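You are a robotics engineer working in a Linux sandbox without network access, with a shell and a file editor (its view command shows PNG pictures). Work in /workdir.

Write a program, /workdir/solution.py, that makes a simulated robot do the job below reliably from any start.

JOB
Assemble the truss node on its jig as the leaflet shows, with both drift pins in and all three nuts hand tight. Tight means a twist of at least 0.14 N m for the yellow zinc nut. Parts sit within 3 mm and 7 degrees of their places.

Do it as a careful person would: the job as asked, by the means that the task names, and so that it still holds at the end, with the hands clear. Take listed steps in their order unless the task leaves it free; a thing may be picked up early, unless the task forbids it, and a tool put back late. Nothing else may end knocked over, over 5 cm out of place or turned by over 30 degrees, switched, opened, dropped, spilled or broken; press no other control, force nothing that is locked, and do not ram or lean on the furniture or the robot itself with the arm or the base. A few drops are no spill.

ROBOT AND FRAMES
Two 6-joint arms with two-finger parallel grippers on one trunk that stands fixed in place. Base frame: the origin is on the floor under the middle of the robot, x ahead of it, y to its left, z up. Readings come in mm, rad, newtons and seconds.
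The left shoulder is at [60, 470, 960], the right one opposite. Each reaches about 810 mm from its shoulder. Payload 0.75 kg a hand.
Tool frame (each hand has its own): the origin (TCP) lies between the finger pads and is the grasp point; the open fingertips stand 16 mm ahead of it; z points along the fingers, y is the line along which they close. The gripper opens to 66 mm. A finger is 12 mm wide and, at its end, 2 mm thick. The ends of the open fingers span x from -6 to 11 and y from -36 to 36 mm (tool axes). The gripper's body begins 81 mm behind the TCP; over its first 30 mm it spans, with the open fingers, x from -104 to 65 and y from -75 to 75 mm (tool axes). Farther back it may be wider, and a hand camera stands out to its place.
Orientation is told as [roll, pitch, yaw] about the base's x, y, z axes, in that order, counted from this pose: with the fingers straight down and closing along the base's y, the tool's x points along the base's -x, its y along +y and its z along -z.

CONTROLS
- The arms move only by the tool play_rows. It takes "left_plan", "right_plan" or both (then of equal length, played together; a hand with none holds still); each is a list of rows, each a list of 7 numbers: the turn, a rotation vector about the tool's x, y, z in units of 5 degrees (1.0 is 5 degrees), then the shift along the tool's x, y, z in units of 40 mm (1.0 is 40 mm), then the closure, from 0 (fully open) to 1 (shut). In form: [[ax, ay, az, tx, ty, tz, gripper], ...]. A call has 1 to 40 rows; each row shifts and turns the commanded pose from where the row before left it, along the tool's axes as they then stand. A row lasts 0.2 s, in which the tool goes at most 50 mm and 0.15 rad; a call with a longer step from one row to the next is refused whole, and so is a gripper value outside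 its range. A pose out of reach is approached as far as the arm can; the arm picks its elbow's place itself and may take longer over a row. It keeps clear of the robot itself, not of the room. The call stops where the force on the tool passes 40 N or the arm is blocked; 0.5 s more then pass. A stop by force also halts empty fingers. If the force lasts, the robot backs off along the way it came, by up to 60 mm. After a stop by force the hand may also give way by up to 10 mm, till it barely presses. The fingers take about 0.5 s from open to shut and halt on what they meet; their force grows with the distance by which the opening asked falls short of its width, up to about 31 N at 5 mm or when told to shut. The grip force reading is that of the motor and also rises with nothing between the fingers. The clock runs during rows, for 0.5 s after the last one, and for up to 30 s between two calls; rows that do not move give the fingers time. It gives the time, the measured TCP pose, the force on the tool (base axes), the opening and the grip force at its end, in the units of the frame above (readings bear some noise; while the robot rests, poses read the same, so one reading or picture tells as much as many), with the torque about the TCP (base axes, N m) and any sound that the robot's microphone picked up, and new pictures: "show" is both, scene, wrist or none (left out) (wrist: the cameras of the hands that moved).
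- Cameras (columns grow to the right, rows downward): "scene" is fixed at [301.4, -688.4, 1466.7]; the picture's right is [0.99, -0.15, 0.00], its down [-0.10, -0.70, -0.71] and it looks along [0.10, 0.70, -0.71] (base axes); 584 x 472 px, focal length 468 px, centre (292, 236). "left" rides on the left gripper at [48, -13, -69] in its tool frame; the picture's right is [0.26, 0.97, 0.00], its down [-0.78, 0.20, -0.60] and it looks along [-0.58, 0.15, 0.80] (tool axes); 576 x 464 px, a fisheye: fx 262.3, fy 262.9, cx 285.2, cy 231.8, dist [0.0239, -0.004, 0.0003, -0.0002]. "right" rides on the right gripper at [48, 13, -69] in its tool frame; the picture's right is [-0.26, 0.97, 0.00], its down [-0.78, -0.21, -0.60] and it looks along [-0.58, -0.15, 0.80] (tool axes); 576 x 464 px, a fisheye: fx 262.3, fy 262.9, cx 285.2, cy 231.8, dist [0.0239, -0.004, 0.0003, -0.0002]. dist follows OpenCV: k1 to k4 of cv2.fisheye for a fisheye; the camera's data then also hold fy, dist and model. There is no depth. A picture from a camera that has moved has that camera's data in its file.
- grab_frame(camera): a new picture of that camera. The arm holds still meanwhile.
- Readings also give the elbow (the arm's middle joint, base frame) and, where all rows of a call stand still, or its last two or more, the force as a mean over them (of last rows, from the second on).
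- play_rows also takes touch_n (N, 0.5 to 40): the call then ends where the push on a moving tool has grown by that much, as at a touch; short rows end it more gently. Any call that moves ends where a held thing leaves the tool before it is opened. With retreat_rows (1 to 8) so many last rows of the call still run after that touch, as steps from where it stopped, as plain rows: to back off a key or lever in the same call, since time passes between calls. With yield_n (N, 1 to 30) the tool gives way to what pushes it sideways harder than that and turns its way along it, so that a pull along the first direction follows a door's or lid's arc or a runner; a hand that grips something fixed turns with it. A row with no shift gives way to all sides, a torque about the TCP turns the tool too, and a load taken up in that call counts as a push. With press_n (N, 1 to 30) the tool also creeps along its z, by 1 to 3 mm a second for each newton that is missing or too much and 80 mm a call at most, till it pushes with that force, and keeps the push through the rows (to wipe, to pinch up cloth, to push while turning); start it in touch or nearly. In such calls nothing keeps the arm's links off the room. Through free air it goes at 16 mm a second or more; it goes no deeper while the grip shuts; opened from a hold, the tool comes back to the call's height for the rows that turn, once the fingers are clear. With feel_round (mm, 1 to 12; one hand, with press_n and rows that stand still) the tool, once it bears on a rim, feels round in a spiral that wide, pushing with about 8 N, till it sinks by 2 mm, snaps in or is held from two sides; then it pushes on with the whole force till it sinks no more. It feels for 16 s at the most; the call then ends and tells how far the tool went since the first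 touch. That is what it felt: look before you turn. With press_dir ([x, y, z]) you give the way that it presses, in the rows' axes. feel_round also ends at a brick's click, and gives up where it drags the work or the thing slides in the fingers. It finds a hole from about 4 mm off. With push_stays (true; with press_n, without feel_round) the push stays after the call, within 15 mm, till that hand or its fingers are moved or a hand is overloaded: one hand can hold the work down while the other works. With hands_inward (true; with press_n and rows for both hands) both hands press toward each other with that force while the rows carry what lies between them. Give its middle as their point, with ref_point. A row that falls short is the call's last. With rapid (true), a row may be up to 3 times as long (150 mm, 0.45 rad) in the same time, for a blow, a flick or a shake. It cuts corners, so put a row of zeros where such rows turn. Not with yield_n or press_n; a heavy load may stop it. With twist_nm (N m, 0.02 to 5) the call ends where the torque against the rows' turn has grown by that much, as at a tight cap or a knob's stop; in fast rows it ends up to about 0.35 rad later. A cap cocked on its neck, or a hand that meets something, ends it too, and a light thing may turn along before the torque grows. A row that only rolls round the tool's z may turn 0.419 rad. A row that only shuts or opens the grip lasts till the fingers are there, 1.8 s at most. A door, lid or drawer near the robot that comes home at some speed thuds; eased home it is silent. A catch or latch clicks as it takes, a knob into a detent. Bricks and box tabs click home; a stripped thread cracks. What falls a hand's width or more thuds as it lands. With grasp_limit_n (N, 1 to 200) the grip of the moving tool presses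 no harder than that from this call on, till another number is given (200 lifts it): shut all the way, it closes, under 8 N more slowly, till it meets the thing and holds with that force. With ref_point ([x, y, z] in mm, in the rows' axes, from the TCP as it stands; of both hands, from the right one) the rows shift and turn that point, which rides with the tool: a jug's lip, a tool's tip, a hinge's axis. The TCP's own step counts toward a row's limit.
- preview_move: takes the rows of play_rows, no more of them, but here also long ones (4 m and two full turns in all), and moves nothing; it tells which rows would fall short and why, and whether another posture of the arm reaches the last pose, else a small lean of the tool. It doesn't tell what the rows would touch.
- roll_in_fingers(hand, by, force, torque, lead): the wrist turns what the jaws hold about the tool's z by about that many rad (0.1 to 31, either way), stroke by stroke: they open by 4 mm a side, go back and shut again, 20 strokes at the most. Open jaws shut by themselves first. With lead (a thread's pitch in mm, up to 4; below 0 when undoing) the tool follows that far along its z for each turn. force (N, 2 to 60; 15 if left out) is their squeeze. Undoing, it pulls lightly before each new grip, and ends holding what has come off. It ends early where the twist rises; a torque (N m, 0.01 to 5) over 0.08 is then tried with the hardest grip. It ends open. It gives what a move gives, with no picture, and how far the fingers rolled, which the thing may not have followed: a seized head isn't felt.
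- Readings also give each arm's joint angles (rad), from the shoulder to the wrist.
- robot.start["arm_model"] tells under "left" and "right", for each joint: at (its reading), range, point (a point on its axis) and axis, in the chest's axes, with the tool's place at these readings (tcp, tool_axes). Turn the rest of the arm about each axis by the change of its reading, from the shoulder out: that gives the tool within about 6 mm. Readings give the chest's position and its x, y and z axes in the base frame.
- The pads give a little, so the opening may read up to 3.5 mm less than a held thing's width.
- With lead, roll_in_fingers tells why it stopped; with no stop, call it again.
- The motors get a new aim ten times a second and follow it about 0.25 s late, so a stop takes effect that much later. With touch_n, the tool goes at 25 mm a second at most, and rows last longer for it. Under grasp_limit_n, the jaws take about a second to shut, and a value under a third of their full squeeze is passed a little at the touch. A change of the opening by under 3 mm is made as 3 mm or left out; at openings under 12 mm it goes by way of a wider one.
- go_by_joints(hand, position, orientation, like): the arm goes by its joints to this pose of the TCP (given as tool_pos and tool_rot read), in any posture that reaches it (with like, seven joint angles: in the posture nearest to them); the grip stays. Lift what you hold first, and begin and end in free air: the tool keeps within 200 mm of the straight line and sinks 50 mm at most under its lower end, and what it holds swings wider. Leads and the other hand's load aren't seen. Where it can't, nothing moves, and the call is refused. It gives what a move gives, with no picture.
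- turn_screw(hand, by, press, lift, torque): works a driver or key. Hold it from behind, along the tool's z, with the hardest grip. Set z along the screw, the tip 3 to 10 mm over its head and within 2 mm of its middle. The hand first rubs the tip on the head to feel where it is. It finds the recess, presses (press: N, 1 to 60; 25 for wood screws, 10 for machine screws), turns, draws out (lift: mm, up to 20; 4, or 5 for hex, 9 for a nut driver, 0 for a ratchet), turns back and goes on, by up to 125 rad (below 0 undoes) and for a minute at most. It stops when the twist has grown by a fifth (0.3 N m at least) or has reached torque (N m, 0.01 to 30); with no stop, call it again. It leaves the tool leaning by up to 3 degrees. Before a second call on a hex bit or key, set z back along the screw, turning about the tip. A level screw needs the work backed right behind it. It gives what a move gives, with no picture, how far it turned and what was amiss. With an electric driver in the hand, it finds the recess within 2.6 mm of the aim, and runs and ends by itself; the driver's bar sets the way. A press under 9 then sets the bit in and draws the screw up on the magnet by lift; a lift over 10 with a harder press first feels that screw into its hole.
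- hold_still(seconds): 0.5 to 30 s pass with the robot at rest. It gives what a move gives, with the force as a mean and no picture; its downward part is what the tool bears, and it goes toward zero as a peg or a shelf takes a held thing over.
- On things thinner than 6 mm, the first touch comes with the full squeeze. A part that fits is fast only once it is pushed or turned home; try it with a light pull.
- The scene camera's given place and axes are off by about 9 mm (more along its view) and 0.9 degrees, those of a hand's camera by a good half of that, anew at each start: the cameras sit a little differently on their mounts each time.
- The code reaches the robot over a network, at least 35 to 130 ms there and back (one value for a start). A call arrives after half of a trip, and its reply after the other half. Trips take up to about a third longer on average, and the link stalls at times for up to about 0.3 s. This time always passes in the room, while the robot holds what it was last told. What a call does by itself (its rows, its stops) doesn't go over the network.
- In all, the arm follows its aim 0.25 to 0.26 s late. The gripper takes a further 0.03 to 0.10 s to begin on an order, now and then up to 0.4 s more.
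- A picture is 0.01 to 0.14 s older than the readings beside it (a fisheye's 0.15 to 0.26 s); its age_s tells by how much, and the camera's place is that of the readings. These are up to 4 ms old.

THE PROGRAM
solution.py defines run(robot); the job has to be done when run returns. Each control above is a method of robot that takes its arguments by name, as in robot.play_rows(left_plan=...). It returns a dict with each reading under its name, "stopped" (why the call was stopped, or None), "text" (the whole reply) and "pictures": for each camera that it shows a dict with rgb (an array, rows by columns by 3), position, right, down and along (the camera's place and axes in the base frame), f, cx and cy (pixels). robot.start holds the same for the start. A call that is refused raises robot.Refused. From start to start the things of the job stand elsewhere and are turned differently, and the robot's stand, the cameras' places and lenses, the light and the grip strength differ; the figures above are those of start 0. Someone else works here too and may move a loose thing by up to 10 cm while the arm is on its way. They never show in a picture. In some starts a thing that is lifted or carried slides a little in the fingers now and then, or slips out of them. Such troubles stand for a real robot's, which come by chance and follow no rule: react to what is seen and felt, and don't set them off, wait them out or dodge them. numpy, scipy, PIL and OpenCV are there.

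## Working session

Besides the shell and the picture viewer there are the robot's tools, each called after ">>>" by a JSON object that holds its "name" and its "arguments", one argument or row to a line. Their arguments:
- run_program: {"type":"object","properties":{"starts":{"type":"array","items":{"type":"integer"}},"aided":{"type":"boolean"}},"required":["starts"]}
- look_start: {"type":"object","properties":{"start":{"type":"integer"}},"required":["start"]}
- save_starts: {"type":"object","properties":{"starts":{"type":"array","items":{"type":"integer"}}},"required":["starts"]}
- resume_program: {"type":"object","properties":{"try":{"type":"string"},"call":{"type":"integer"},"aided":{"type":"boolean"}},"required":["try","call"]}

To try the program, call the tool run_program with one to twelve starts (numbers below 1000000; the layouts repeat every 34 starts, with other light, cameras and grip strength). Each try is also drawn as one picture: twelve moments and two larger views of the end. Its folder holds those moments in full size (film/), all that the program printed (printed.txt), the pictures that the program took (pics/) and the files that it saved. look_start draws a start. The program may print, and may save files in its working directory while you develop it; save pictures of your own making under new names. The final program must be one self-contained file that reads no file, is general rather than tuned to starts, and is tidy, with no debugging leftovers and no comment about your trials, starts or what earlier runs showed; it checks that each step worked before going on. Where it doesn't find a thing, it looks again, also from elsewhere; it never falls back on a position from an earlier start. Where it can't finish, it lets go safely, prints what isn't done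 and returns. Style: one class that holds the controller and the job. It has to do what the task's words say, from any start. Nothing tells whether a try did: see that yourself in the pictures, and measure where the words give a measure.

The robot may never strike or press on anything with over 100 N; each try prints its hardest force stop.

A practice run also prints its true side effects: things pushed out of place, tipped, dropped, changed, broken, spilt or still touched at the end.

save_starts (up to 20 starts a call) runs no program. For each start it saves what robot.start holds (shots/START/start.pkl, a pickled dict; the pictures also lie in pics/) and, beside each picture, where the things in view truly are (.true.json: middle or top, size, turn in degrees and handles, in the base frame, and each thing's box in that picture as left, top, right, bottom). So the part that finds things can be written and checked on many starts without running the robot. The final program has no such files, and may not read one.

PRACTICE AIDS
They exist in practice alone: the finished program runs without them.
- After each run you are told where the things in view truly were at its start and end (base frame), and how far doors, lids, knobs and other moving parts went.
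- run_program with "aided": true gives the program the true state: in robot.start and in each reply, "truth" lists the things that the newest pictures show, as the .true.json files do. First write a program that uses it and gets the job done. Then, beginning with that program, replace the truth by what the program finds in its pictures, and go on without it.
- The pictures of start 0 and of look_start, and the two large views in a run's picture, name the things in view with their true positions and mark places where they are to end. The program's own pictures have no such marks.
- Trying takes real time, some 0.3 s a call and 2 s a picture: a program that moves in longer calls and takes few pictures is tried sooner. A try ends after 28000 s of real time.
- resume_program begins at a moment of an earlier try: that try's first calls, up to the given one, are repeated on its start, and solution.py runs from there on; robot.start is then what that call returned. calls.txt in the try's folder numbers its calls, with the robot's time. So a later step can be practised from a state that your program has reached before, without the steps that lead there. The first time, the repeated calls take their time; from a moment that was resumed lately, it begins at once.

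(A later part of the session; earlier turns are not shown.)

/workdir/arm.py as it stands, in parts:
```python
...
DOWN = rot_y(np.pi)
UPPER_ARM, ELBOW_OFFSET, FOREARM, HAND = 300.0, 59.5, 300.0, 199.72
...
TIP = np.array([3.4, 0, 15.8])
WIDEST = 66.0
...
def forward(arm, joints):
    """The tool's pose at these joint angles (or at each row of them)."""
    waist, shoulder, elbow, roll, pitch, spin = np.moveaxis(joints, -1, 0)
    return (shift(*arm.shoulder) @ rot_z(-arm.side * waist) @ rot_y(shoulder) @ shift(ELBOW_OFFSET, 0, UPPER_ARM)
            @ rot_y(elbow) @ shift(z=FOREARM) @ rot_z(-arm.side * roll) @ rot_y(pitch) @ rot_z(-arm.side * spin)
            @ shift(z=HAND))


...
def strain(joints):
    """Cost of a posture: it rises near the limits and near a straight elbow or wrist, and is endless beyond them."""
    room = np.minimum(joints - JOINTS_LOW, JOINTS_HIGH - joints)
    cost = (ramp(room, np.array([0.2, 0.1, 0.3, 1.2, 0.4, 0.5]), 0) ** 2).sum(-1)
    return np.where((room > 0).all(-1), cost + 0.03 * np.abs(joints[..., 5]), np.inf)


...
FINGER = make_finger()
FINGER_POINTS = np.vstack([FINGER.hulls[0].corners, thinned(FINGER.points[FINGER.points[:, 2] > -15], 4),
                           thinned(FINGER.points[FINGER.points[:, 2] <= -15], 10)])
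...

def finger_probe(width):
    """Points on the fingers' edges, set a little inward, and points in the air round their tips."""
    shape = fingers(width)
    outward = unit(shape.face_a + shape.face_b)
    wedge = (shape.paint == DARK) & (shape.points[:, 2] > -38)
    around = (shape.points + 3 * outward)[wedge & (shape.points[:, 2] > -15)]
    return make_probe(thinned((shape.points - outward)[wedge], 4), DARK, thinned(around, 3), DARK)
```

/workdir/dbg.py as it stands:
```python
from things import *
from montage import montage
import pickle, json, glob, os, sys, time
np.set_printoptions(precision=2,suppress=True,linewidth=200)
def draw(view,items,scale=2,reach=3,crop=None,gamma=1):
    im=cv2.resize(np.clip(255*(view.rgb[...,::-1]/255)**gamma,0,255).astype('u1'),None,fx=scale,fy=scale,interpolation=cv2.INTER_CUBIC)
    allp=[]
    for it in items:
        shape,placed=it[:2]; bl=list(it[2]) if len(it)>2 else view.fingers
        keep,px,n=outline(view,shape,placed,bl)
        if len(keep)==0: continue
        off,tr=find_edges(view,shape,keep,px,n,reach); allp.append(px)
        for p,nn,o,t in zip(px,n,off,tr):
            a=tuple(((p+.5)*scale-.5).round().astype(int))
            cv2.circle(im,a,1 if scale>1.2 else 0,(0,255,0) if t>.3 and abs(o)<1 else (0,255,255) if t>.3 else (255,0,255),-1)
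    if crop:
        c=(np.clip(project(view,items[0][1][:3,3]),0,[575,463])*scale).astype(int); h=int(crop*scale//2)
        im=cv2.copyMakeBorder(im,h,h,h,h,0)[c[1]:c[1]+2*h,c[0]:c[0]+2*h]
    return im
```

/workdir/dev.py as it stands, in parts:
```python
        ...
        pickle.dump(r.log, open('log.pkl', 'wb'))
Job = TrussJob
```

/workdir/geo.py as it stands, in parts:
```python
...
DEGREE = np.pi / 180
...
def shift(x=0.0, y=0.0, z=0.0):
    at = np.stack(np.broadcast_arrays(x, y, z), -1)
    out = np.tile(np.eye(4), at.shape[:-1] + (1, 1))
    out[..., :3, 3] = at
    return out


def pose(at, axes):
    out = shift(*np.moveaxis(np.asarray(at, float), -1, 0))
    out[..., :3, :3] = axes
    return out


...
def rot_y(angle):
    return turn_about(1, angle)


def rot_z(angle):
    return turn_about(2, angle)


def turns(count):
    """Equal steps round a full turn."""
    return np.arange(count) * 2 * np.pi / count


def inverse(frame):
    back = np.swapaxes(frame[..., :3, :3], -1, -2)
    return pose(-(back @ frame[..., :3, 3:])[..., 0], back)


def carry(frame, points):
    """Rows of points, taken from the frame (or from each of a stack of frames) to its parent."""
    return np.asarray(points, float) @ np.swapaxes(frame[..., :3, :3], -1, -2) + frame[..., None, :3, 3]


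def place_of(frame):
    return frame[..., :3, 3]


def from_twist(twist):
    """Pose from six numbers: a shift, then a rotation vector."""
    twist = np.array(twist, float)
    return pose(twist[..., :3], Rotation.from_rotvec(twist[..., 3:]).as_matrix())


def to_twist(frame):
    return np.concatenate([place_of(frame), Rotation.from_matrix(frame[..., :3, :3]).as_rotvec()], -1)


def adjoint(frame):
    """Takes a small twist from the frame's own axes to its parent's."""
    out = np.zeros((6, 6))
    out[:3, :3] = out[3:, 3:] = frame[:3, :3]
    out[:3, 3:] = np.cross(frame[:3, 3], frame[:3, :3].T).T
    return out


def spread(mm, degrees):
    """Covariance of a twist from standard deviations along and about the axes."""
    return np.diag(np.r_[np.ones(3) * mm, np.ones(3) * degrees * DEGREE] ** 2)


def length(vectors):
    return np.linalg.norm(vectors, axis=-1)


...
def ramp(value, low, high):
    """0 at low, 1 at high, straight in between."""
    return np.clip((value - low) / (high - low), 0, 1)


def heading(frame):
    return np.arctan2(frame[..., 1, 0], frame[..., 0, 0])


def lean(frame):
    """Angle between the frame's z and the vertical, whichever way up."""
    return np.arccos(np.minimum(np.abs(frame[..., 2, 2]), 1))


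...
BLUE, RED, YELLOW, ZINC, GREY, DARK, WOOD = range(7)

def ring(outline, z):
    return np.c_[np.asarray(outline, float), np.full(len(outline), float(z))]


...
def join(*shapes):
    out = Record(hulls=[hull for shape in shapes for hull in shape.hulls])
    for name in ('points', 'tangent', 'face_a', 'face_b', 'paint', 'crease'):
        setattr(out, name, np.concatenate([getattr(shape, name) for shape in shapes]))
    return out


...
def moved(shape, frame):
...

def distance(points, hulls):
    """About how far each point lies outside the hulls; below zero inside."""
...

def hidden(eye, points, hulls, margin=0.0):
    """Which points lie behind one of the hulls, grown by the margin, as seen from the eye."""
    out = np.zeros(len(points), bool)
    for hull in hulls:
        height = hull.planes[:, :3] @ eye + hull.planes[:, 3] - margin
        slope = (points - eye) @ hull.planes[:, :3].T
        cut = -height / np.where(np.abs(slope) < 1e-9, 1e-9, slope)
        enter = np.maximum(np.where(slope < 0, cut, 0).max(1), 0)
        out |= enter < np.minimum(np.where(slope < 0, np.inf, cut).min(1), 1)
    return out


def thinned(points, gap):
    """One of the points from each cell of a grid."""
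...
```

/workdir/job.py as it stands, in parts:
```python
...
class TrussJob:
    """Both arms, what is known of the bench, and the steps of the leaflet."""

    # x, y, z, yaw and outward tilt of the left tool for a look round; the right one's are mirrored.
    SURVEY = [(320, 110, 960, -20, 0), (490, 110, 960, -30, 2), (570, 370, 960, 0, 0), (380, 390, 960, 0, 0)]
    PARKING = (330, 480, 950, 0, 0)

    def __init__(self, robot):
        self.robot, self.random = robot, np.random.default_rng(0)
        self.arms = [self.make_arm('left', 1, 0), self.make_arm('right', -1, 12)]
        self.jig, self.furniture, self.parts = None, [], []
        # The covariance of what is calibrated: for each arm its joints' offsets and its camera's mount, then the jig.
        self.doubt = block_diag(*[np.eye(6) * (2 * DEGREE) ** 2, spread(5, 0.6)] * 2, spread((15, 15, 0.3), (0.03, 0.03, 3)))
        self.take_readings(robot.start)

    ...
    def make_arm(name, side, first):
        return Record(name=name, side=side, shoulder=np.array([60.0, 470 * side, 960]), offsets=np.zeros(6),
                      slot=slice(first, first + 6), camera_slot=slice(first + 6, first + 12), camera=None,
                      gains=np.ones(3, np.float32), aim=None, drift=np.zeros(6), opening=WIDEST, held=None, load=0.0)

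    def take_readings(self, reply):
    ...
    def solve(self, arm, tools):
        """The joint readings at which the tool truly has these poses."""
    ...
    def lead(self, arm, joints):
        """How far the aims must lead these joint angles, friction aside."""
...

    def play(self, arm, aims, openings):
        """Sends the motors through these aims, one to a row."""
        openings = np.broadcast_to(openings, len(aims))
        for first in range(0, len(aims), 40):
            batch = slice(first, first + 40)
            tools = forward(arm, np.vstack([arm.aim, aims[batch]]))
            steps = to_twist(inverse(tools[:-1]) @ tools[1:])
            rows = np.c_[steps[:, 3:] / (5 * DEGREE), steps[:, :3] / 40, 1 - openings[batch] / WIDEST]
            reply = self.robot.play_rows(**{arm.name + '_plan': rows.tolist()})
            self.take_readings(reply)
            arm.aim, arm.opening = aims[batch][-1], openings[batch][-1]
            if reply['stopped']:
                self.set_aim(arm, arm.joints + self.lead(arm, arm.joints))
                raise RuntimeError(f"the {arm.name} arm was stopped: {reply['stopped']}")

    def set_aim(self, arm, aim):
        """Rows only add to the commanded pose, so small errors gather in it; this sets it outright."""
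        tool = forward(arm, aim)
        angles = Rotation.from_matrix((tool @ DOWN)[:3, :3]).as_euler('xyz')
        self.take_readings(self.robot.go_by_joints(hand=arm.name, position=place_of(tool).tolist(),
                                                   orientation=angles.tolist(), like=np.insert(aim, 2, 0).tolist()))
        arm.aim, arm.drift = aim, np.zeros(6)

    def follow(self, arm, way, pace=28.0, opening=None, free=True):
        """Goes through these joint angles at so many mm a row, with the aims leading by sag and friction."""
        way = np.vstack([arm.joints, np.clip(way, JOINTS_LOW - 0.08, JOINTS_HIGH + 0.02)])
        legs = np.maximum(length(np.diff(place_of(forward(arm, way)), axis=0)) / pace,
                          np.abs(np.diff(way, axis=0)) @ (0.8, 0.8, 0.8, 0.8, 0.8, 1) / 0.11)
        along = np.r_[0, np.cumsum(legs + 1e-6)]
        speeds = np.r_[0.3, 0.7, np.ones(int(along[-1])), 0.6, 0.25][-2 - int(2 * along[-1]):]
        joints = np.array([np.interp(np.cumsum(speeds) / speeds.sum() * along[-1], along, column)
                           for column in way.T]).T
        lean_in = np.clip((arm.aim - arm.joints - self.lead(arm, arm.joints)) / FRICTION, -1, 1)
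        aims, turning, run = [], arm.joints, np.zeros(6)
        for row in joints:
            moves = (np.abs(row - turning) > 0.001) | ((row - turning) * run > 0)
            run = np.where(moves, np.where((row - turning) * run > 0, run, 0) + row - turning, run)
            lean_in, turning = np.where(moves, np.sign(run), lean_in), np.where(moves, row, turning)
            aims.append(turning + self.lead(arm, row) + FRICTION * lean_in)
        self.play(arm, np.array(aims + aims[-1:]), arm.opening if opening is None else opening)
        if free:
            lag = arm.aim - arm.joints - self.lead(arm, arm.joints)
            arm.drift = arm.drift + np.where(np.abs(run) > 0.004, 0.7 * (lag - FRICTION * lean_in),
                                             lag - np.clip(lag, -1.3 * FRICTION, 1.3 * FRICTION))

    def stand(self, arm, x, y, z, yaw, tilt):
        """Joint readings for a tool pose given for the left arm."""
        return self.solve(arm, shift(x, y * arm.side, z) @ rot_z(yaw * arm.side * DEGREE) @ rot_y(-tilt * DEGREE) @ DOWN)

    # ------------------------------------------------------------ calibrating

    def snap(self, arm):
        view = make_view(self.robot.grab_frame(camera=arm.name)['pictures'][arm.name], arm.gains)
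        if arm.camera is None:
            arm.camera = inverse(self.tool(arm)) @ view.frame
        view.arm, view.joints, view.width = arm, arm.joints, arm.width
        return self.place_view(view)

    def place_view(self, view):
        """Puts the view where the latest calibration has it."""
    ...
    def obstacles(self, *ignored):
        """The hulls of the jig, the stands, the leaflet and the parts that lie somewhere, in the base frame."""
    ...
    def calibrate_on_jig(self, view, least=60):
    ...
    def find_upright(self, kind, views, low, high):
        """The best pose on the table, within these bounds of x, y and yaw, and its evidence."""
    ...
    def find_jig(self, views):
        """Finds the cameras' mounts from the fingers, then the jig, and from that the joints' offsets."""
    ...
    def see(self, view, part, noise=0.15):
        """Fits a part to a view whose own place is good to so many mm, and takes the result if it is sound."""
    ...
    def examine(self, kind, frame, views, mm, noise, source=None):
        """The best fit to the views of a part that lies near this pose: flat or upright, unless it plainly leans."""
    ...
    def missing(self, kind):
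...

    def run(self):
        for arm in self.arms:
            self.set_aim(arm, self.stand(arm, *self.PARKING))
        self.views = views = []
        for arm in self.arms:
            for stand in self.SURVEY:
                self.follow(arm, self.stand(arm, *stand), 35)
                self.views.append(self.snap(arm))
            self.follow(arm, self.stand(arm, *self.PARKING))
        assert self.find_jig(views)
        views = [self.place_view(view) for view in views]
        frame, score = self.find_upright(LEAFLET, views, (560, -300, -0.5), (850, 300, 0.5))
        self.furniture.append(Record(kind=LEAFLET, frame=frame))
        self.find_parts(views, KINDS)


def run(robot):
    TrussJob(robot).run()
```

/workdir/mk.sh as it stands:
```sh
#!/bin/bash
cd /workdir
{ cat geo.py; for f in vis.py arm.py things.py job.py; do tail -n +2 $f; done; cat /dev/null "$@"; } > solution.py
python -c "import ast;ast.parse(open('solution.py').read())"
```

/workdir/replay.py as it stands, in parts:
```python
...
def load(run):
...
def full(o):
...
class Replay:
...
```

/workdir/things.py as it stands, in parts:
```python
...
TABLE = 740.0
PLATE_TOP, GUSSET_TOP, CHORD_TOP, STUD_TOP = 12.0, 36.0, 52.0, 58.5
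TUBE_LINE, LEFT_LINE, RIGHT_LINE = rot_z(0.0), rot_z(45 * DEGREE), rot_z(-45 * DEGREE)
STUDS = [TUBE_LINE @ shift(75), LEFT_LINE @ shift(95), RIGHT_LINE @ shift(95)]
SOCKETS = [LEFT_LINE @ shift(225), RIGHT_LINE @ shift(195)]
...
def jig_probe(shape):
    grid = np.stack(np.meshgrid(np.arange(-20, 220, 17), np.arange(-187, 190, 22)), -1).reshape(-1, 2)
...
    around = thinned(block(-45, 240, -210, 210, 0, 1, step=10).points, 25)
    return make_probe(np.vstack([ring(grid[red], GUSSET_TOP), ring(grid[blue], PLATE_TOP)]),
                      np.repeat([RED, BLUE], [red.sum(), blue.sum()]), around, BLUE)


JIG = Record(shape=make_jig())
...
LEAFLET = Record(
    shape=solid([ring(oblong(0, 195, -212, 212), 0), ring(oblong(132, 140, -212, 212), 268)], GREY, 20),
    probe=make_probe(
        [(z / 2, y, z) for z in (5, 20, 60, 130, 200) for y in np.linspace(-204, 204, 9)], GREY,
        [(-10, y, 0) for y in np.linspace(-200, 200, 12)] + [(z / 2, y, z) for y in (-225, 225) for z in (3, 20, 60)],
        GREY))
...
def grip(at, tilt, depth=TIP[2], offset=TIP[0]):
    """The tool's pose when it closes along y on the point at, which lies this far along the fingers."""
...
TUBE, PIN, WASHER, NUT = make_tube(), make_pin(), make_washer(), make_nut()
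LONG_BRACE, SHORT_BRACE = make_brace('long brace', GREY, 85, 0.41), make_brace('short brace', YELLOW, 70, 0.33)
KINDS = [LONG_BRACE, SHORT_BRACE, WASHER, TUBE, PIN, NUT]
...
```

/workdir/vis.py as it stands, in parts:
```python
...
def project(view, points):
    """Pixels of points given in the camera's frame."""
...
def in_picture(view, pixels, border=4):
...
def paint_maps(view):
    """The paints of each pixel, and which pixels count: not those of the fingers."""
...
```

View /workdir/tmp/m.png

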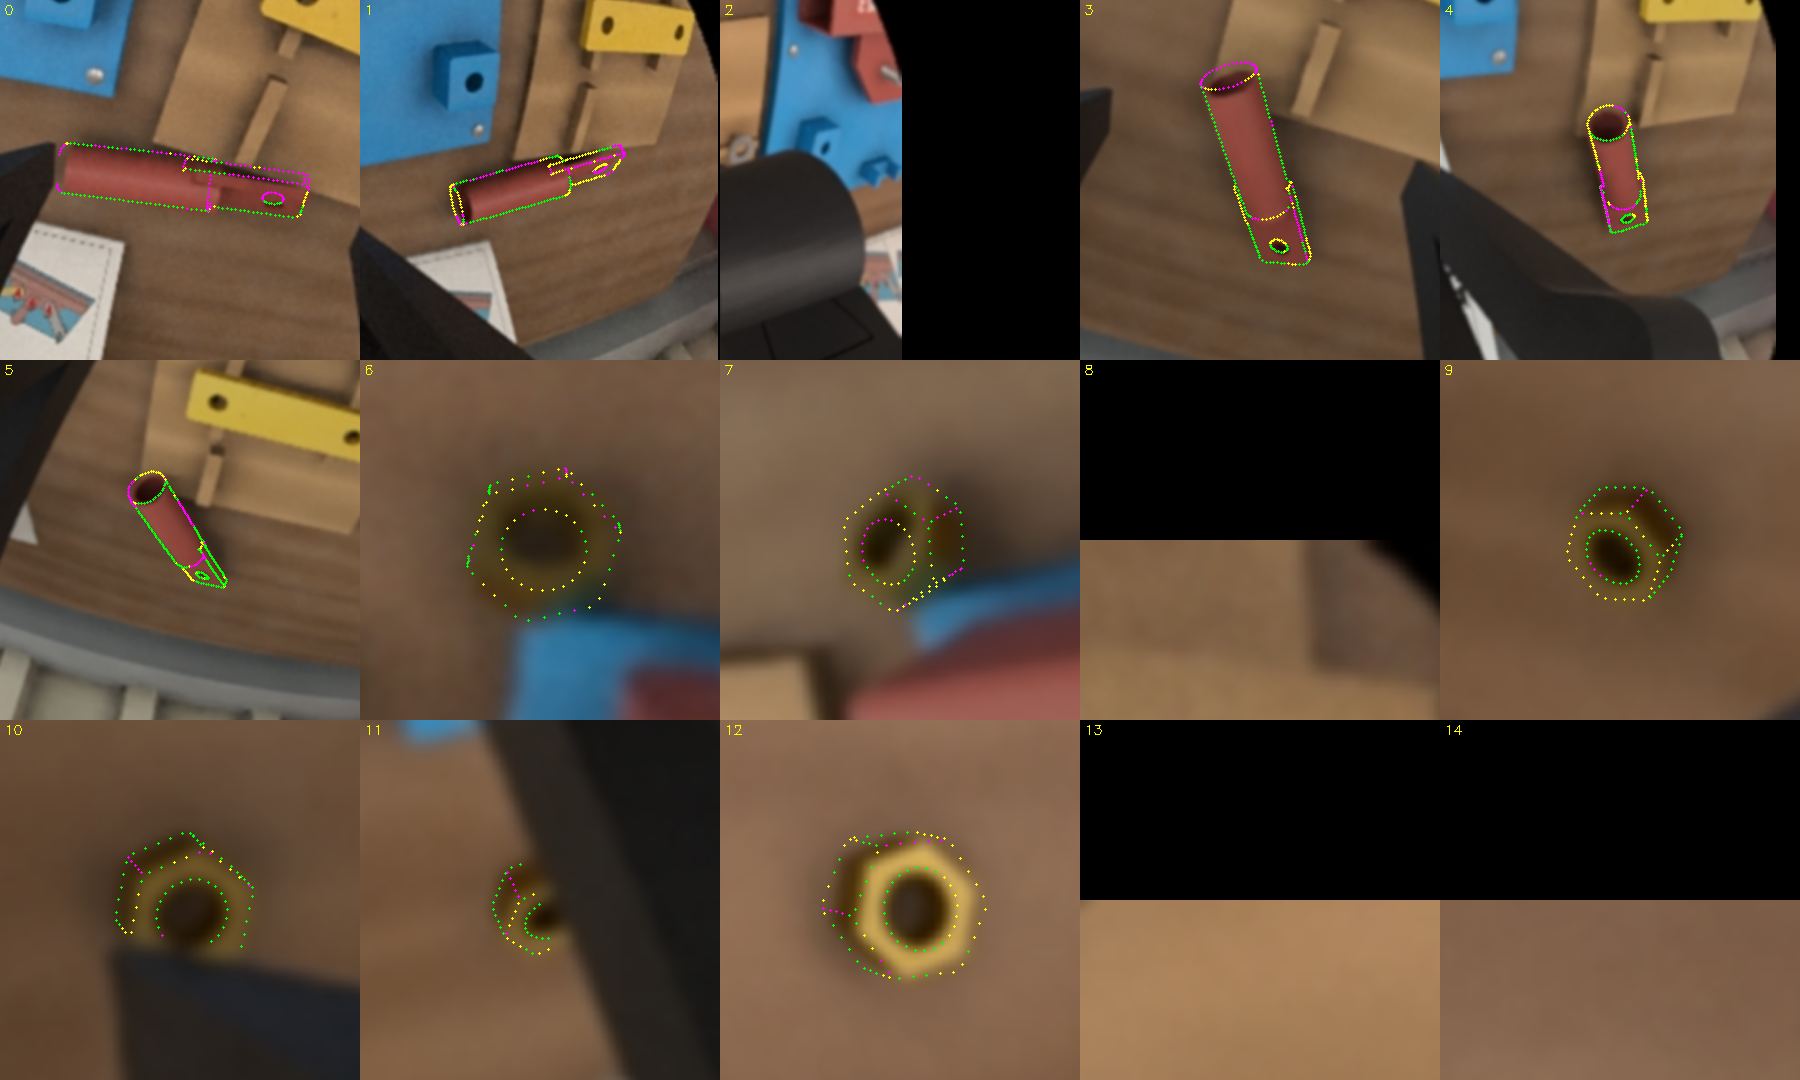

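```bash
cd /workdir; cat > tmp/s6.py <<'E'
from replay import *
for st in [4,7,11,14,15,16,25,26,27,28,29,31]:
    j=pickle.load(open(f'tmp/j{st}.pkl','rb')); out=[]
    for y in(-250,0,250):
        xs=np.arange(60,300.); pts=np.c_[xs,0*xs+y,0*xs+740]; acc=np.zeros(len(xs)); n=acc*0
        for v in j.views:
            px=project(v,carry(inverse(v.frame),pts)); ok=in_picture(v,px); m,f=paint_maps(v); c,r=px[ok].astype(int).T
            acc[ok]+=m[r,c,WOOD]*f[r,c]; n[ok]+=f[r,c]
        w=acc/np.maximum(n,1)>.5; out.append(xs[w].min() if w.any() else -1)
    print(st,out,place_of(j.jig.frame)[0].round())
E
python tmp/s6.py
```

```text
4 [np.float64(241.0), np.float64(241.0), np.float64(242.0)] 360.0
7 [np.float64(242.0), np.float64(242.0), np.float64(244.0)] 360.0
11 [np.float64(290.0), np.float64(288.0), np.float64(288.0)] 410.0
14 [np.float64(291.0), np.float64(291.0), np.float64(289.0)] 411.0
15 [np.float64(291.0), np.float64(288.0), np.float64(287.0)] 409.0
16 [np.float64(250.0), np.float64(248.0), np.float64(246.0)] 366.0
25 [np.float64(292.0), np.float64(291.0), np.float64(293.0)] 413.0
26 [np.float64(237.0), np.float64(238.0), np.float64(241.0)] 358.0
27 [np.float64(242.0), np.float64(242.0), np.float64(243.0)] 361.0
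28 [np.float64(236.0), np.float64(236.0), np.float64(238.0)] 355.0
29 [np.float64(246.0), np.float64(244.0), np.float64(244.0)] 363.0
31 [np.float64(294.0), np.float64(289.0), np.float64(287.0)] 411.0
```

```bash
cd /workdir
python - <<'E'
s=open('geo.py').read()
s=s.replace('''def hidden(''','''def nearness(points, hulls, far):
    """Like distance, but quick for many points: those further off than far are all given as far."""
    flat = points.reshape(-1, 3).astype(np.float32)
    out, low, high = np.full(len(flat), far, float), flat.min(0, initial=1e9), flat.max(0, initial=-1e9)
    for hull in hulls:
        box_low, box_high = hull.corners.min(0) - far, hull.corners.max(0) + far
        if (box_low < high).all() and (box_high > low).all():
            near = np.flatnonzero(flat[:, 2] < box_high[2])
            near = near[((flat[near] > box_low) & (flat[near] < box_high)).all(1)]
            out[near] = np.minimum(out[near], distance(flat[near], [hull]))
    return out.reshape(points.shape[:-1])


def hidden(''')
s=s.replace('''def ring(''','''def grid(*axes):
    return np.stack(np.meshgrid(*axes), -1).reshape(-1, len(axes)).astype(float)


def ring(''')
open('geo.py','w').write(s)
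s=open('arm.py').read()
a=s.index("FINGER_POINTS ="); b=s.index("def finger_probe")
s=s[:a]+'''FINGER_POINTS = np.vstack([FINGER.hulls[0].corners, thinned(FINGER.points[FINGER.points[:, 2] > -15], 5),
                           thinned(FINGER.points[FINGER.points[:, 2] <= -15], 12)])
BODY_POINTS = np.vstack([grid((-30, 0, 35), np.linspace(-75, 75, 7), [-78]), grid((-106, -80, -55), (-42, 0, 42), [-81]),
                         grid((38, 66), (-34, 0, 34), [-60]), grid((-106, 66), (-50, 50), [-135])])


def fingers(width):
    return join(moved(FINGER, shift(y=width / 2)), moved(FINGER, shift(y=-width / 2) @ np.diag([1.0, -1, 1, 1])))


def hand_points(widths):
    """Points on the hand at this opening, or at each of these."""
    finger = FINGER_POINTS + np.multiply.outer(widths, (0, 0.5, 0))[..., None, :]
    body = np.broadcast_to(BODY_POINTS, np.shape(widths) + BODY_POINTS.shape)
    return np.concatenate([finger, finger * (1, -1, 1), body], -2)


'''+s[b:]
open('arm.py','w').write(s)
s=open('things.py').read()
s=s.replace('''    grid = np.stack(np.meshgrid(np.arange(-20, 220, 17), np.arange(-187, 190, 22)), -1).reshape(-1, 2)
    red = distance(ring(grid, 32), shape.hulls[1:3]) < -4
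    blue = distance(ring(grid, 32), shape.hulls[1:3]) > 15
''','''    spots = grid(np.arange(-20, 220, 17), np.arange(-187, 190, 22))
    red = distance(ring(spots, 32), shape.hulls[1:3]) < -4
    blue = distance(ring(spots, 32), shape.hulls[1:3]) > 15
''').replace("ring(grid[red], GUSSET_TOP), ring(grid[blue], PLATE_TOP)","ring(spots[red], GUSSET_TOP), ring(spots[blue], PLATE_TOP)")
s+='''

def make_steps():
    """The leaflet's steps: each part's place on the jig, the stud or socket it meets, and how far down it slides."""
    def step(name, kind, line, along, height, axis, entry):
        return Record(name=name, kind=kind, frame=line @ shift(along, 0, height), axis=place_of(axis), entry=entry)

    steps = [step('tube strut', TUBE, TUBE_LINE, 135, 40, STUDS[0], 22.5),
             step('long brace', LONG_BRACE, LEFT_LINE, 160, 40, STUDS[1], 22.5),
             step('short brace', SHORT_BRACE, RIGHT_LINE, 145, 40, STUDS[2], 22.5)]
    steps += [step(side + ' drift pin', PIN, socket, 0, 54.5, socket, 32) for side, socket in zip(('left', 'right'), SOCKETS)]
    for kind, height, entry in ((WASHER, 45.5, 14.5), (NUT, 52, 11.5)):
        steps += [step(f'{side} {kind.name}', kind, stud, 0, height, stud, entry)
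                  for side, stud in zip(('middle', 'left', 'right'), STUDS)]
    return steps


def make_spots(kind):
    """Where a part may be put down for a new grip, on the chord or before it: poses on the jig and their costs."""
    stance = rot_y(np.pi / 2) if kind is PIN else np.eye(4)
    headings = {'tube strut': np.array([-90, 90]) * DEGREE, 'washer': turns(1), 'nut': turns(12)[:2]}
    rows = [(-68, 0, 0.5)] * (kind in (TUBE, WASHER, NUT)) + [(0, CHORD_TOP, 0)] * (kind is not TUBE)
    spots = [(shift(x, y, z + np.abs(stance[2, :3]) @ kind.half) @ rot_z(yaw) @ stance, cost + np.sin(yaw) ** 2 * (kind is PIN))
             for x, z, cost in rows for y in np.arange(-150, 151, 20) for yaw in headings.get(kind.name, turns(16))]
    return np.array([frame for frame, _ in spots]), np.array([cost for _, cost in spots])
'''
s=s.replace("(kind in (TUBE, WASHER, NUT))","(kind.name in headings)")
open('things.py','w').write(s)

s=open('job.py').read()
a=s.index("    def play(self"); b=s.index("    def set_aim")
s=s[:a]+'''    def play(self, arm, aims, opening):
        """Sends the motors through these aims, one to a row unless the step is too long for one."""
        way = [arm.aim]
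        for aim in aims:
            step = to_twist(inverse(forward(arm, way[-1])) @ forward(arm, aim))
            way += list(np.linspace(way[-1], aim, 2 + int(max(length(step[:3]) / 46, length(step[3:]) / 0.14)))[1:])
        for first in range(0, len(way) - 1, 40):
            batch = np.array(way[first:first + 41])
            tools = forward(arm, batch)
            steps = to_twist(inverse(tools[:-1]) @ tools[1:])
            rows = np.c_[steps[:, 3:] / (5 * DEGREE), steps[:, :3] / 40, np.full(len(steps), 1 - opening / WIDEST)]
            reply = self.robot.play_rows(**{arm.name + '_plan': rows.tolist()})
            self.take_readings(reply)
            arm.aim, arm.opening = batch[-1], opening
            if reply['stopped']:
                self.set_aim(arm, arm.joints + self.lead(arm, arm.joints) - arm.drift)
                raise RuntimeError(f"the {arm.name} arm was stopped: {reply['stopped']}")

'''+s[b:]
s=s.replace('''        self.play(arm, np.array(aims + aims[-1:]), arm.opening if opening is None else opening)
''','''        self.play(arm, aims + aims[-1:], arm.opening if opening is None else opening)
        self.loosen(arm, 0.0003 + 0.002 * min(np.abs(way[-1] - way[0]).sum(), 1) if self.jig else 0)
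''')
a=s.index("    def stand(self")
b=s.index("    # ------------------------------------------------------------ calibrating")
s=s[:a]+'''    def go(self, arm, tool, pace=15.0, opening=None, free=True):
        """Takes the tool straight to this pose."""
        start, shares = self.tool(arm), np.linspace(0, 1, 7)[1:, None]
        self.follow(arm, self.solve(arm, start @ from_twist(shares * to_twist(inverse(start) @ tool))), pace, opening, free)

    def miss(self, arm, tool, point):
        """How far this point would be from its place, if it rode with the tool to where the tool now is."""
        return carry(self.tool(arm) @ inverse(tool), [point])[0] - point

    def settle(self, arm, tool, point, within, pace=15.0, opening=None):
        """Goes to a pose, and again while friction leaves the point further off than so many mm along x, y and z."""
        for _ in range(4):
            self.go(arm, tool, pace, opening)
            if length(self.miss(arm, tool, point) / within) < 1:
                break

    def travel(self, arm, tool, opening=None):
        """Goes to a pose over everything on the table, no higher than it must."""
        for other in self.arms:
            if other is not arm and not other.parked:
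                self.park(other)
        self.set_aim(arm, arm.aim - arm.drift)
        ends, hulls = np.array([self.tool(arm), tool]), self.obstacles() if self.jig else []
        points = hand_points(max(arm.opening, arm.width, opening or 0))
        if arm.held:
            points = np.vstack([points, carry(arm.held.frame, arm.held.kind.points)])
        for rise in (0, 20, 45, 75, 110, 150):
            raised = shift(z=np.maximum(ends[:, 2, 3].min() + rise - ends[:, 2, 3], 0)) @ ends
            way = np.linspace(*self.solve(arm, raised), 30)
            swept = carry(forward(arm, way + arm.offsets), points)
            room = np.minimum(nearness(swept, hulls, 25), swept[..., 2] - TABLE).min(1)
            if (room > np.minimum(np.linspace(10, 80, 30), np.linspace(80, 10, 30)).clip(0, 20)).all():
                break
        arm.parked = False
        self.follow(arm, [*way, self.solve(arm, tool)], 28 if arm.held else 35, opening)

    @staticmethod
    def stand(arm, x, y, z, yaw):
        """An upright pose of the tool, given for the left arm and mirrored for the right."""
        return shift(x, y * arm.side, z) @ rot_z(yaw * arm.side * DEGREE) @ DOWN

    def park(self, arm):
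        self.travel(arm, self.stand(arm, *self.PARKING))
        arm.parked = True

    def set_fingers(self, arm, opening):
        self.play(arm, [arm.aim] * 2, opening)

    def set_load(self, arm, load):
        self.loosen(arm, 0.015 * abs(load - arm.load))
        arm.load = load

'''+s[b:]
s=s.replace('''    def snap(self, arm):''','''    def loosen(self, arm, angle):
        """Allows for the joints' offsets changing with posture and load."""
        self.doubt[arm.slot, arm.slot] += np.eye(6) * angle ** 2

    def snap(self, arm):''')
s=s.replace("held=None, load=0.0)","held=None, load=0.0,\n                      parked=True)")
s=s.replace('''    # x, y, z, yaw and outward tilt of the left tool for a look round; the right one's are mirrored.
    SURVEY = [(320, 110, 960, -20, 0), (490, 110, 960, -30, 2), (570, 370, 960, 0, 0), (380, 390, 960, 0, 0)]
    PARKING = (330, 480, 950, 0, 0)
''','''    SURVEY = [(320, 110, 960, -20), (490, 110, 960, -30), (570, 370, 960, 0), (380, 390, 960, 0)]
    PARKING = (330, 450, 950, 0)
    HOVER = 45.0  # how far above its grip the hand looks at a part
    GAP = 5.0  # between a part and each finger, before the grip
''')
a=s.index("    def run(self):"); b=s.index("def run(robot)")
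s=s[:a]+'''    def look(self, arm):
        view = self.snap(arm)
        self.calibrate_on_jig(view)
        return view

    def look_round(self, arm, lift=0):
        views = []
        for x, y, z, yaw in self.SURVEY:
            self.travel(arm, self.stand(arm, x, y, z + lift, yaw), WIDEST)
            views.append(self.look(arm) if self.jig else self.snap(arm))
        return views

    def survey(self):
        for arm in self.arms:
            self.set_aim(arm, self.solve(arm, self.stand(arm, *self.PARKING)))
        views = [view for arm in self.arms for view in self.look_round(arm)]
        if not self.find_jig(views):
            raise RuntimeError("the jig wasn't found")
        views = [self.place_view(view) for view in views]
        frame, score = self.find_upright(LEAFLET, views, (560, -300, -0.5), (850, 300, 0.5))
        if score > 1:
            self.furniture.append(Record(kind=LEAFLET, frame=frame))
        self.find_parts(views, KINDS)

    def forget(self, part):
        self.parts = [other for other in self.parts if other is not part]

    def search(self, kind):
        """Looks round for a missing part, beginning with the arm that worked last."""
        for arm in sorted(self.arms, key=lambda arm: arm.parked):
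            if self.missing(kind):
                self.find_parts([self.place_view(view) for view in self.look_round(arm, -20)], [kind])

    def inspect(self, arm, part, mm=4.0):
        """Takes a close look at a part that lies somewhere; if it isn't where it was, it is searched for."""
        view = self.look(arm)
        found = view.trial = self.examine(part.kind, part.frame, [view], mm, 0.15, part)
        if found.share > 0.45 and found.count > 20:
            part.frame, part.doubt = found.frame, found.doubt
            return
        self.forget(part)
        self.find_parts([view], [part.kind])
        raise RuntimeError(f"the {part.kind.name} isn't where it was")

    # ------------------------------------------------------------ planning

    def reach_costs(self, arm, tools):
        """The cost of the arm's posture at each pose of the tool and a little above it."""
        costs = np.full(tools.shape[:-2], np.inf)
        near = length(place_of(tools) - HAND * tools[..., :3, 2] - arm.shoulder) < 606
        costs[near] = strain(self.solve(arm, tools[near])) + 0.3 * strain(self.solve(arm, shift(z=30) @ tools[near]))
        return costs

    def crowding(self, tools, widths, hulls):
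        """The cost of what is near the hand as it comes down to each of these grips."""
        def room(points):
            return np.minimum(nearness(points, hulls, 6), points[..., 2] - TABLE).min(-1)

        wide = carry(tools, hand_points(widths + 2 * self.GAP))
        tips = carry(tools, hand_points(widths))[:, np.flatnonzero(hand_points(0)[:, 2] > 10)]
        touch = np.minimum(room(wide), room(tips))
        side = np.min([room(wide + (0, 0, rise)) for rise in (5, 14, 28)] + [room(tips + (0, 0, 5))], 0)
        return np.where((touch > -1.5) & (side > -0.5), 3 * ramp(touch, 0, -1.5) + 4 * ramp(side, 4.5, -0.5) ** 2, np.inf)

    def holds(self, arm, kind, frames, grips, hulls=None):
        """For each of the frames and each grip: the least cost among the part's twins, and that twin."""
        seats = kind.twins[:, None] @ grips.frames
        axes = (frames[0] @ seats)[..., 2, :3]
        twins, which = np.nonzero((axes[..., 2] < -0.3) & (np.abs(axes[..., 1]) < 0.6))
        tools = frames[:, None] @ seats[twins, which]
        costs = self.reach_costs(arm, tools) + 2 * axes[twins, which, 1] ** 2
        if hulls is not None:
            able = np.isfinite(costs)
            costs[able] += self.crowding(tools[able], np.broadcast_to(grips.widths[which], able.shape)[able], hulls)
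        table = np.full((len(frames),) + seats.shape[:2], np.inf)
        table[:, twins, which] = costs
        return table.min(1), kind.twins[table.argmin(1)]

    def plan(self, part, step, arms):
        """The cheapest next move of a part by one of these arms: to its step's place, or to a spot for a new grip."""
        kind, hulls = part.kind, self.obstacles(part)
        grips = kind.grips
        if part.arm:
            grips = Record(frames=inverse(part.frame)[None], widths=np.array([part.arm.width]), costs=np.zeros(1))

        def holds(arm, frame, grips):
            costs, twins = self.holds(arm, kind, frame[None], grips, hulls)
            return costs[0], frame @ twins[0]

        def best_move(frame, step, extra):
            moves = []
            for arm, (costs, sources) in zip(arms, starts):
                onward, targets = holds(arm, frame, grips)
                total = costs + grips.costs + onward + extra
                best = total.argmin()
                moves.append(Record(arm=arm, cost=total[best], tool=sources[best] @ grips.frames[best], step=step,
                                    width=grips.widths[best], target=inverse(self.jig.frame) @ targets[best]))
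            return min(moves, key=lambda move: move.cost)

        starts = [(np.zeros(1), np.eye(4)[None]) if part.arm else holds(arm, part.frame, grips) for arm in arms]
        moves = [best_move(self.jig.frame @ step.frame, step, 0)] if step else []
        if step and moves[0].cost < 3:
            return moves[0]
        spots, spot_costs = make_spots(kind)
        spots = self.jig.frame @ spots
        free = nearness(carry(spots, kind.points) + (0, 0, 14), hulls, 13).min(1) > 12
        free &= nearness(carry(spots, kind.points), hulls[len(JIG.shape.hulls):], 20).min(1) > 19
        spots, spot_costs = spots[free], spot_costs[free] + 2.5
        ends = [holds(arm, self.jig.frame @ step.frame, kind.grips)[0] + kind.grips.costs if step else kind.grips.costs
                for arm in self.arms]
        there = np.min([(self.holds(arm, kind, spots, grips)[0] + costs + grips.costs).min(1)
                        for arm, (costs, _) in zip(arms, starts)], 0)
        onward = np.min([(self.holds(arm, kind, spots, kind.grips)[0] + costs).min(1)
                         for arm, costs in zip(self.arms, ends)], 0)
        for index in np.argsort(there + onward + spot_costs)[:3]:
            rest = min((holds(arm, spots[index], kind.grips)[0] + costs).min() for arm, costs in zip(self.arms, ends))
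            moves.append(best_move(spots[index], None, rest + spot_costs[index]))
        return min(moves, key=lambda move: move.cost)

    # ------------------------------------------------------------ handling

    def pick(self, part, step):
        """Looks at a part from just above, grips it and lifts it."""
        move = self.plan(part, step, self.arms)
        for _ in range(3):
            if not np.isfinite(move.cost):
                raise RuntimeError(f'no grip was found for the {part.kind.name}')
            arm, seen_from = move.arm, move.tool
            self.travel(arm, shift(z=self.HOVER) @ move.tool, WIDEST)
            self.inspect(arm, part)
            move = self.plan(part, step, [arm])
            change = to_twist(inverse(seen_from) @ move.tool)
            if np.isfinite(move.cost) and length(change[:3]) < 15 and length(change[3:]) < 0.6:
                break
        else:
            raise RuntimeError(f"the {part.kind.name} wasn't seen clearly")
        tips = carry(move.tool, [TIP])[0]
        self.go(arm, shift(z=22) @ move.tool, 25)
        self.settle(arm, shift(z=12) @ move.tool, tips, (1.2, 1.2, 3), 10, move.width + 2 * self.GAP)
        self.go(arm, shift(z=-1.0 * (part.kind is WASHER)) @ move.tool, 6, free=False)
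        part.frame = inverse(self.tool(arm)) @ part.frame
        self.set_fingers(arm, 0)
        part.frame[1, 3], part.doubt, part.arm, arm.held = 0, spread(2, 4), arm, part
        self.check_grip(arm, move.width)
        self.set_load(arm, part.kind.mass)
        self.go(arm, shift(z=50 if part.kind is PIN else 35) @ self.tool(arm), 12)
        self.check_grip(arm, move.width)
        self.see_held(arm)

    def check_grip(self, arm, width):
        if not -4.5 < arm.width - width < 3.5:
            raise RuntimeError(f"the {arm.held.kind.name} isn't in the {arm.name} hand")

    def see_held(self, arm):
        """Takes a picture to learn how the part sits in the fingers, and where they are over the jig."""
        part, view = arm.held, self.look(arm)
        part.doubt = part.doubt + adjoint(inverse(part.frame)) @ spread((1, 0.2, 1), (0.3, 3, 0.3)) @ adjoint(inverse(part.frame)).T
        view.held_fit = self.see(view, part, 0.05)

    def place(self, arm, move):
        """Sets the held part down at the move's target, over its stud or into its socket if it has one."""
        part, step = arm.held, move.step
        entry = step.entry if step else 0

        def tool(rise):
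            return shift(z=rise) @ self.jig.frame @ move.target @ inverse(part.frame)

        def axis(rise):
            return carry(self.jig.frame, [step.axis + (0, 0, 55) if step else place_of(move.target)])[0]

        self.travel(arm, tool(entry + 22))
        self.see_held(arm)
        self.go(arm, tool(entry + 6), 10)
        for _ in range(5 if step else 0):
            self.see_held(arm)
            self.settle(arm, tool(entry + 3), axis(0), (0.7, 0.7, 2.5), 6)
            self.go(arm, tool(entry - 8), 4, free=False)
            if self.miss(arm, tool(entry - 8), axis(0))[2] < 4:
                break
            self.go(arm, tool(entry + 7), 8)
        else:
            if step:
                raise RuntimeError(f"the {step.name} didn't go on")
        self.go(arm, tool(-1.5), 6, free=False)
        self.set_load(arm, 0)
        self.go(arm, tool(-1.5), 6, free=False)
        self.release(arm, self.jig.frame @ move.target)

    def release(self, arm, frame):
        part = arm.held
        self.set_fingers(arm, min(arm.width + 2 * self.GAP, WIDEST))
        part.frame, part.arm, arm.held = frame, None, None
        self.set_load(arm, 0)
        self.go(arm, shift(z=self.HOVER) @ self.tool(arm), 12)
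        self.set_fingers(arm, WIDEST)
        self.inspect(arm, part, 2.0)

    def offset(self, part, step):
        """How far a part is from its step's place, in mm and in rad."""
        errors = to_twist(inverse(self.jig.frame @ step.frame @ part.kind.twins) @ part.frame)
        return length(errors[0, :3]), length(errors[:, 3:]).min() if part.kind.half[0] > 20 else lean(part.frame)

    def do_step(self, step):
        for _ in range(8):
            try:
                held = [arm.held for arm in self.arms if arm.held]
                loose = held or [part for part in self.parts if part.kind is step.kind and not part.step]
                if not loose:
                    self.search(step.kind)
                    continue
                goal = place_of(self.jig.frame @ step.frame)
                part = min(loose, key=lambda part: length(place_of(part.frame) - goal))
                if not part.arm and self.offset(part, step) < (2.5, 0) and self.offset(part, step)[1] < 5 * DEGREE:
                    part.step = step
                    return True
                if not part.arm:
                    self.pick(part, step)
                self.place(part.arm, self.plan(part, step, [part.arm]))
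            except RuntimeError as mishap:
                print(f'{step.name}: {mishap}')
                if any(arm.held for arm in self.arms):
                    raise
        return False

    def run(self):
        self.survey()
        for step in make_steps()[:8]:
            print(step.name, self.do_step(step))
        for arm in self.arms:
            self.park(arm)


'''+s[b:]
open('job.py','w').write(s)
s=open('dev.py').read()
s=s.replace("Job = TrussJob",'''class Job(TrussJob):
    def note(s, what, **k): s.robot.note(what, **k)
    def match(s, view, kind, guess, doubt, blockers):
        fit = super().match(view, kind, guess, doubt, blockers)
        if not hasattr(view, 'index'): view.index = None
        return fit
    def snap(s, arm):
        v = super().snap(arm); v.index = sum(e['name'] != 'note' for e in getattr(s.robot, 'log', [0])) - 1; s.lastview = v; return v
    def look(s, arm):
        before = s.tool(arm); v = super().look(arm); d = to_twist(inverse(before) @ s.tool(arm))
        s.note('jig', view=v.index, arm=arm.name, share=v.fit.share, count=v.fit.count, placed=v.fit.placed, change=d, camera=arm.camera, frame=v.frame, jig=s.jig.frame)
        return v
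    def see_held(s, arm):
        before = arm.held.frame; super().see_held(arm); v = s.lastview; f = v.held_fit
        s.note('held', view=v.index, kind=arm.held.kind.name, share=f.share, count=f.count, placed=inverse(arm.camera) @ arm.held.frame, change=to_twist(arm.held.frame @ inverse(before)), width=arm.width, frame=arm.held.frame)
    def inspect(s, arm, part, *a):
        before = part.frame
        try: super().inspect(arm, part, *a)
        finally:
            v = s.lastview; t = v.trial
            s.note('inspect', view=v.index, kind=part.kind.name, share=t.share, count=t.count, placed=inverse(v.frame) @ t.frame, change=place_of(t.frame) - place_of(before), frame=t.frame, onjig=inverse(s.jig.frame) @ t.frame)
    def go(s, arm, tool, *a, **k):
        super().go(arm, tool, *a, **k)
        s.note('go', by=traceback.extract_stack()[-2].name, miss=s.miss(arm, tool, carry(tool, [TIP])[0]), turn=to_twist(inverse(tool) @ s.tool(arm))[3:], z=tool[2, 3])
    def follow(s, arm, way, *a, **k):
        q0 = arm.joints; super().follow(arm, way, *a, **k)
        s.note('follow', arm=arm.name, q0=q0, way=np.atleast_2d(way), q=arm.joints, aim=arm.aim, drift=arm.drift, load=arm.load, by=traceback.extract_stack()[-2].name, free=k.get('free', a[2] if len(a) > 2 else True))
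    def plan(s, part, step, arms):
        t = time.process_time(); m = super().plan(part, step, arms)
        s.note('plan', kind=part.kind.name, held=bool(part.arm), arm=m.arm.name, cost=m.cost, step=m.step.name if m.step else None, target=m.target, tool=m.tool, took=time.process_time() - t)
        return m
    def find_parts(s, views, kinds):
        super().find_parts(views, kinds)
        s.note('parts', parts=[(p.kind.name, p.frame, p.share) for p in s.parts], jig=s.jig.frame)''')
open('dev.py','w').write(s)
E
./mk.sh dev.py; cat > tmp/p1.py <<'E'
from replay import *
for st in map(int,sys.argv[1:]):
    j=TrussJob(Replay(load(f'runs/010_start{st}')))
    for a in j.arms: a.aim=a.joints
    V=[]
    for e in j.robot.calls:
        if e['name']=='grab_frame':
            a=j.arms[e['k']['camera']=='right']; j.robot=Record(grab_frame=lambda camera:full(e['o'])); V.append(j.snap(a))
        else: j.take_readings(e['o'])
    j.look_round=lambda arm:[v for v in V if v.arm is arm]; j.set_aim=lambda *a:0; j.survey()
    print('==',st,place_of(j.jig.frame).round())
    for step in make_steps():
        goal=place_of(j.jig.frame@step.frame)
        part=min([p for p in j.parts if p.kind is step.kind and not p.step],key=lambda p:length(place_of(p.frame)-goal)); out=[]
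        for leg in range(3):
            t0=time.time(); m=j.plan(part,step,j.arms)
            if not np.isfinite(m.cost): out.append('NONE'); break
            tgt=j.jig.frame@m.target
            seat=[g for g in (inverse(part.frame@part.kind.twins)@m.tool)]
            out.append('%s %.1f tilt%.0f %s %.1fs'%(m.arm.name[0],m.cost,lean(m.tool)/DEGREE,'goal' if m.step else '(%d,%d,%d,%d°)'%(*place_of(m.target),heading(m.target)/DEGREE),time.time()-t0))
            part.frame=tgt
            if m.step: break
        part.frame=j.jig.frame@step.frame; part.step=step
        print('  %-16s'%step.name,' | '.join(out))
E
python tmp/p1.py 11 15 > tmp/o1 & python tmp/p1.py 28 7 > tmp/o2; wait; cat tmp/o1 tmp/o2
```

```text
== 11 [410. 133. 740.]
  tube strut       l 2.4 tilt23 goal 0.0s
  long brace       l 0.1 tilt0 goal 0.0s
  short brace      l 0.4 tilt15 goal 0.0s
  left drift pin   r 3.8 tilt30 (0,-109,58,-120°) 1.3s | l 0.7 tilt60 goal 0.2s
  right drift pin  r 0.3 tilt30 goal 0.1s
  middle washer    r 3.6 tilt10 (0,-109,53,59°) 0.8s | l 0.5 tilt0 goal 0.2s
  left washer      r 3.6 tilt5 (0,-129,53,59°) 1.0s | l 0.5 tilt5 goal 0.2s
  right washer     r 1.7 tilt30 goal 0.2s
  middle nut       l 0.1 tilt0 goal 0.3s
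  left nut         l 1.5 tilt30 goal 0.3s
  right nut        r 1.5 tilt30 goal 0.1s
== 15 [409. -68. 740.]
  tube strut       l 8.5 tilt15 (-68,-10,16,-90°) 0.3s | r 0.6 tilt22 goal 0.0s
  long brace       l 4.7 tilt0 (0,150,55,-112°) 0.2s | r 1.8 tilt35 goal 0.0s
  short brace      l 3.3 tilt5 (0,70,55,-90°) 0.2s | r 0.4 tilt5 goal 0.0s
  left drift pin   r 2.5 tilt60 goal 0.3s
  right drift pin  r 0.0 tilt0 goal 0.4s
  middle washer    r 0.5 tilt5 goal 0.2s
  left washer      r 0.8 tilt15 goal 0.1s
  right washer     r 0.5 tilt0 goal 0.2s
  middle nut       r 0.2 tilt5 goal 0.1s
  left nut         r 0.5 tilt15 goal 0.1s
  right nut        r 0.1 tilt0 goal 0.1s
== 28 [ 355. -119.  740.]
  tube strut       l 3.5 tilt14 (-68,149,16,90°) 0.3s | r 0.3 tilt14 goal 0.1s
  long brace       l 3.5 tilt0 (0,149,55,-112°) 0.2s | r 0.6 tilt15 goal 0.0s
  short brace      l 3.2 tilt0 (0,109,55,-89°) 0.2s | r 0.4 tilt0 goal 0.0s
  left drift pin   r 0.5 tilt30 goal 0.3s
  right drift pin  r 0.0 tilt0 goal 0.4s
  middle washer    r 0.5 tilt0 goal 0.3s
  left washer      r 0.5 tilt0 goal 0.2s
  right washer     r 0.5 tilt0 goal 0.2s
  middle nut       r 4.7 tilt53 goal 0.5s
  left nut         r 1.0 tilt25 goal 0.1s
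  right nut        r 0.3 tilt10 goal 0.1s
== 7 [360. -22. 740.]
  tube strut       l 2.1 tilt26 goal 0.0s
  long brace       l 0.1 tilt0 goal 0.0s
  short brace      l 2.6 tilt40 goal 0.0s
  left drift pin   r 2.9 tilt60 goal 0.5s
  right drift pin  r 0.0 tilt0 goal 0.5s
  middle washer    r 0.6 tilt5 goal 0.3s
  left washer      r 1.0 tilt20 goal 0.2s
  right washer     r 0.5 tilt0 goal 0.2s
  middle nut       NONE
  left nut         r 0.7 tilt20 goal 0.1s
  right nut        r 0.1 tilt0 goal 0.1s
```

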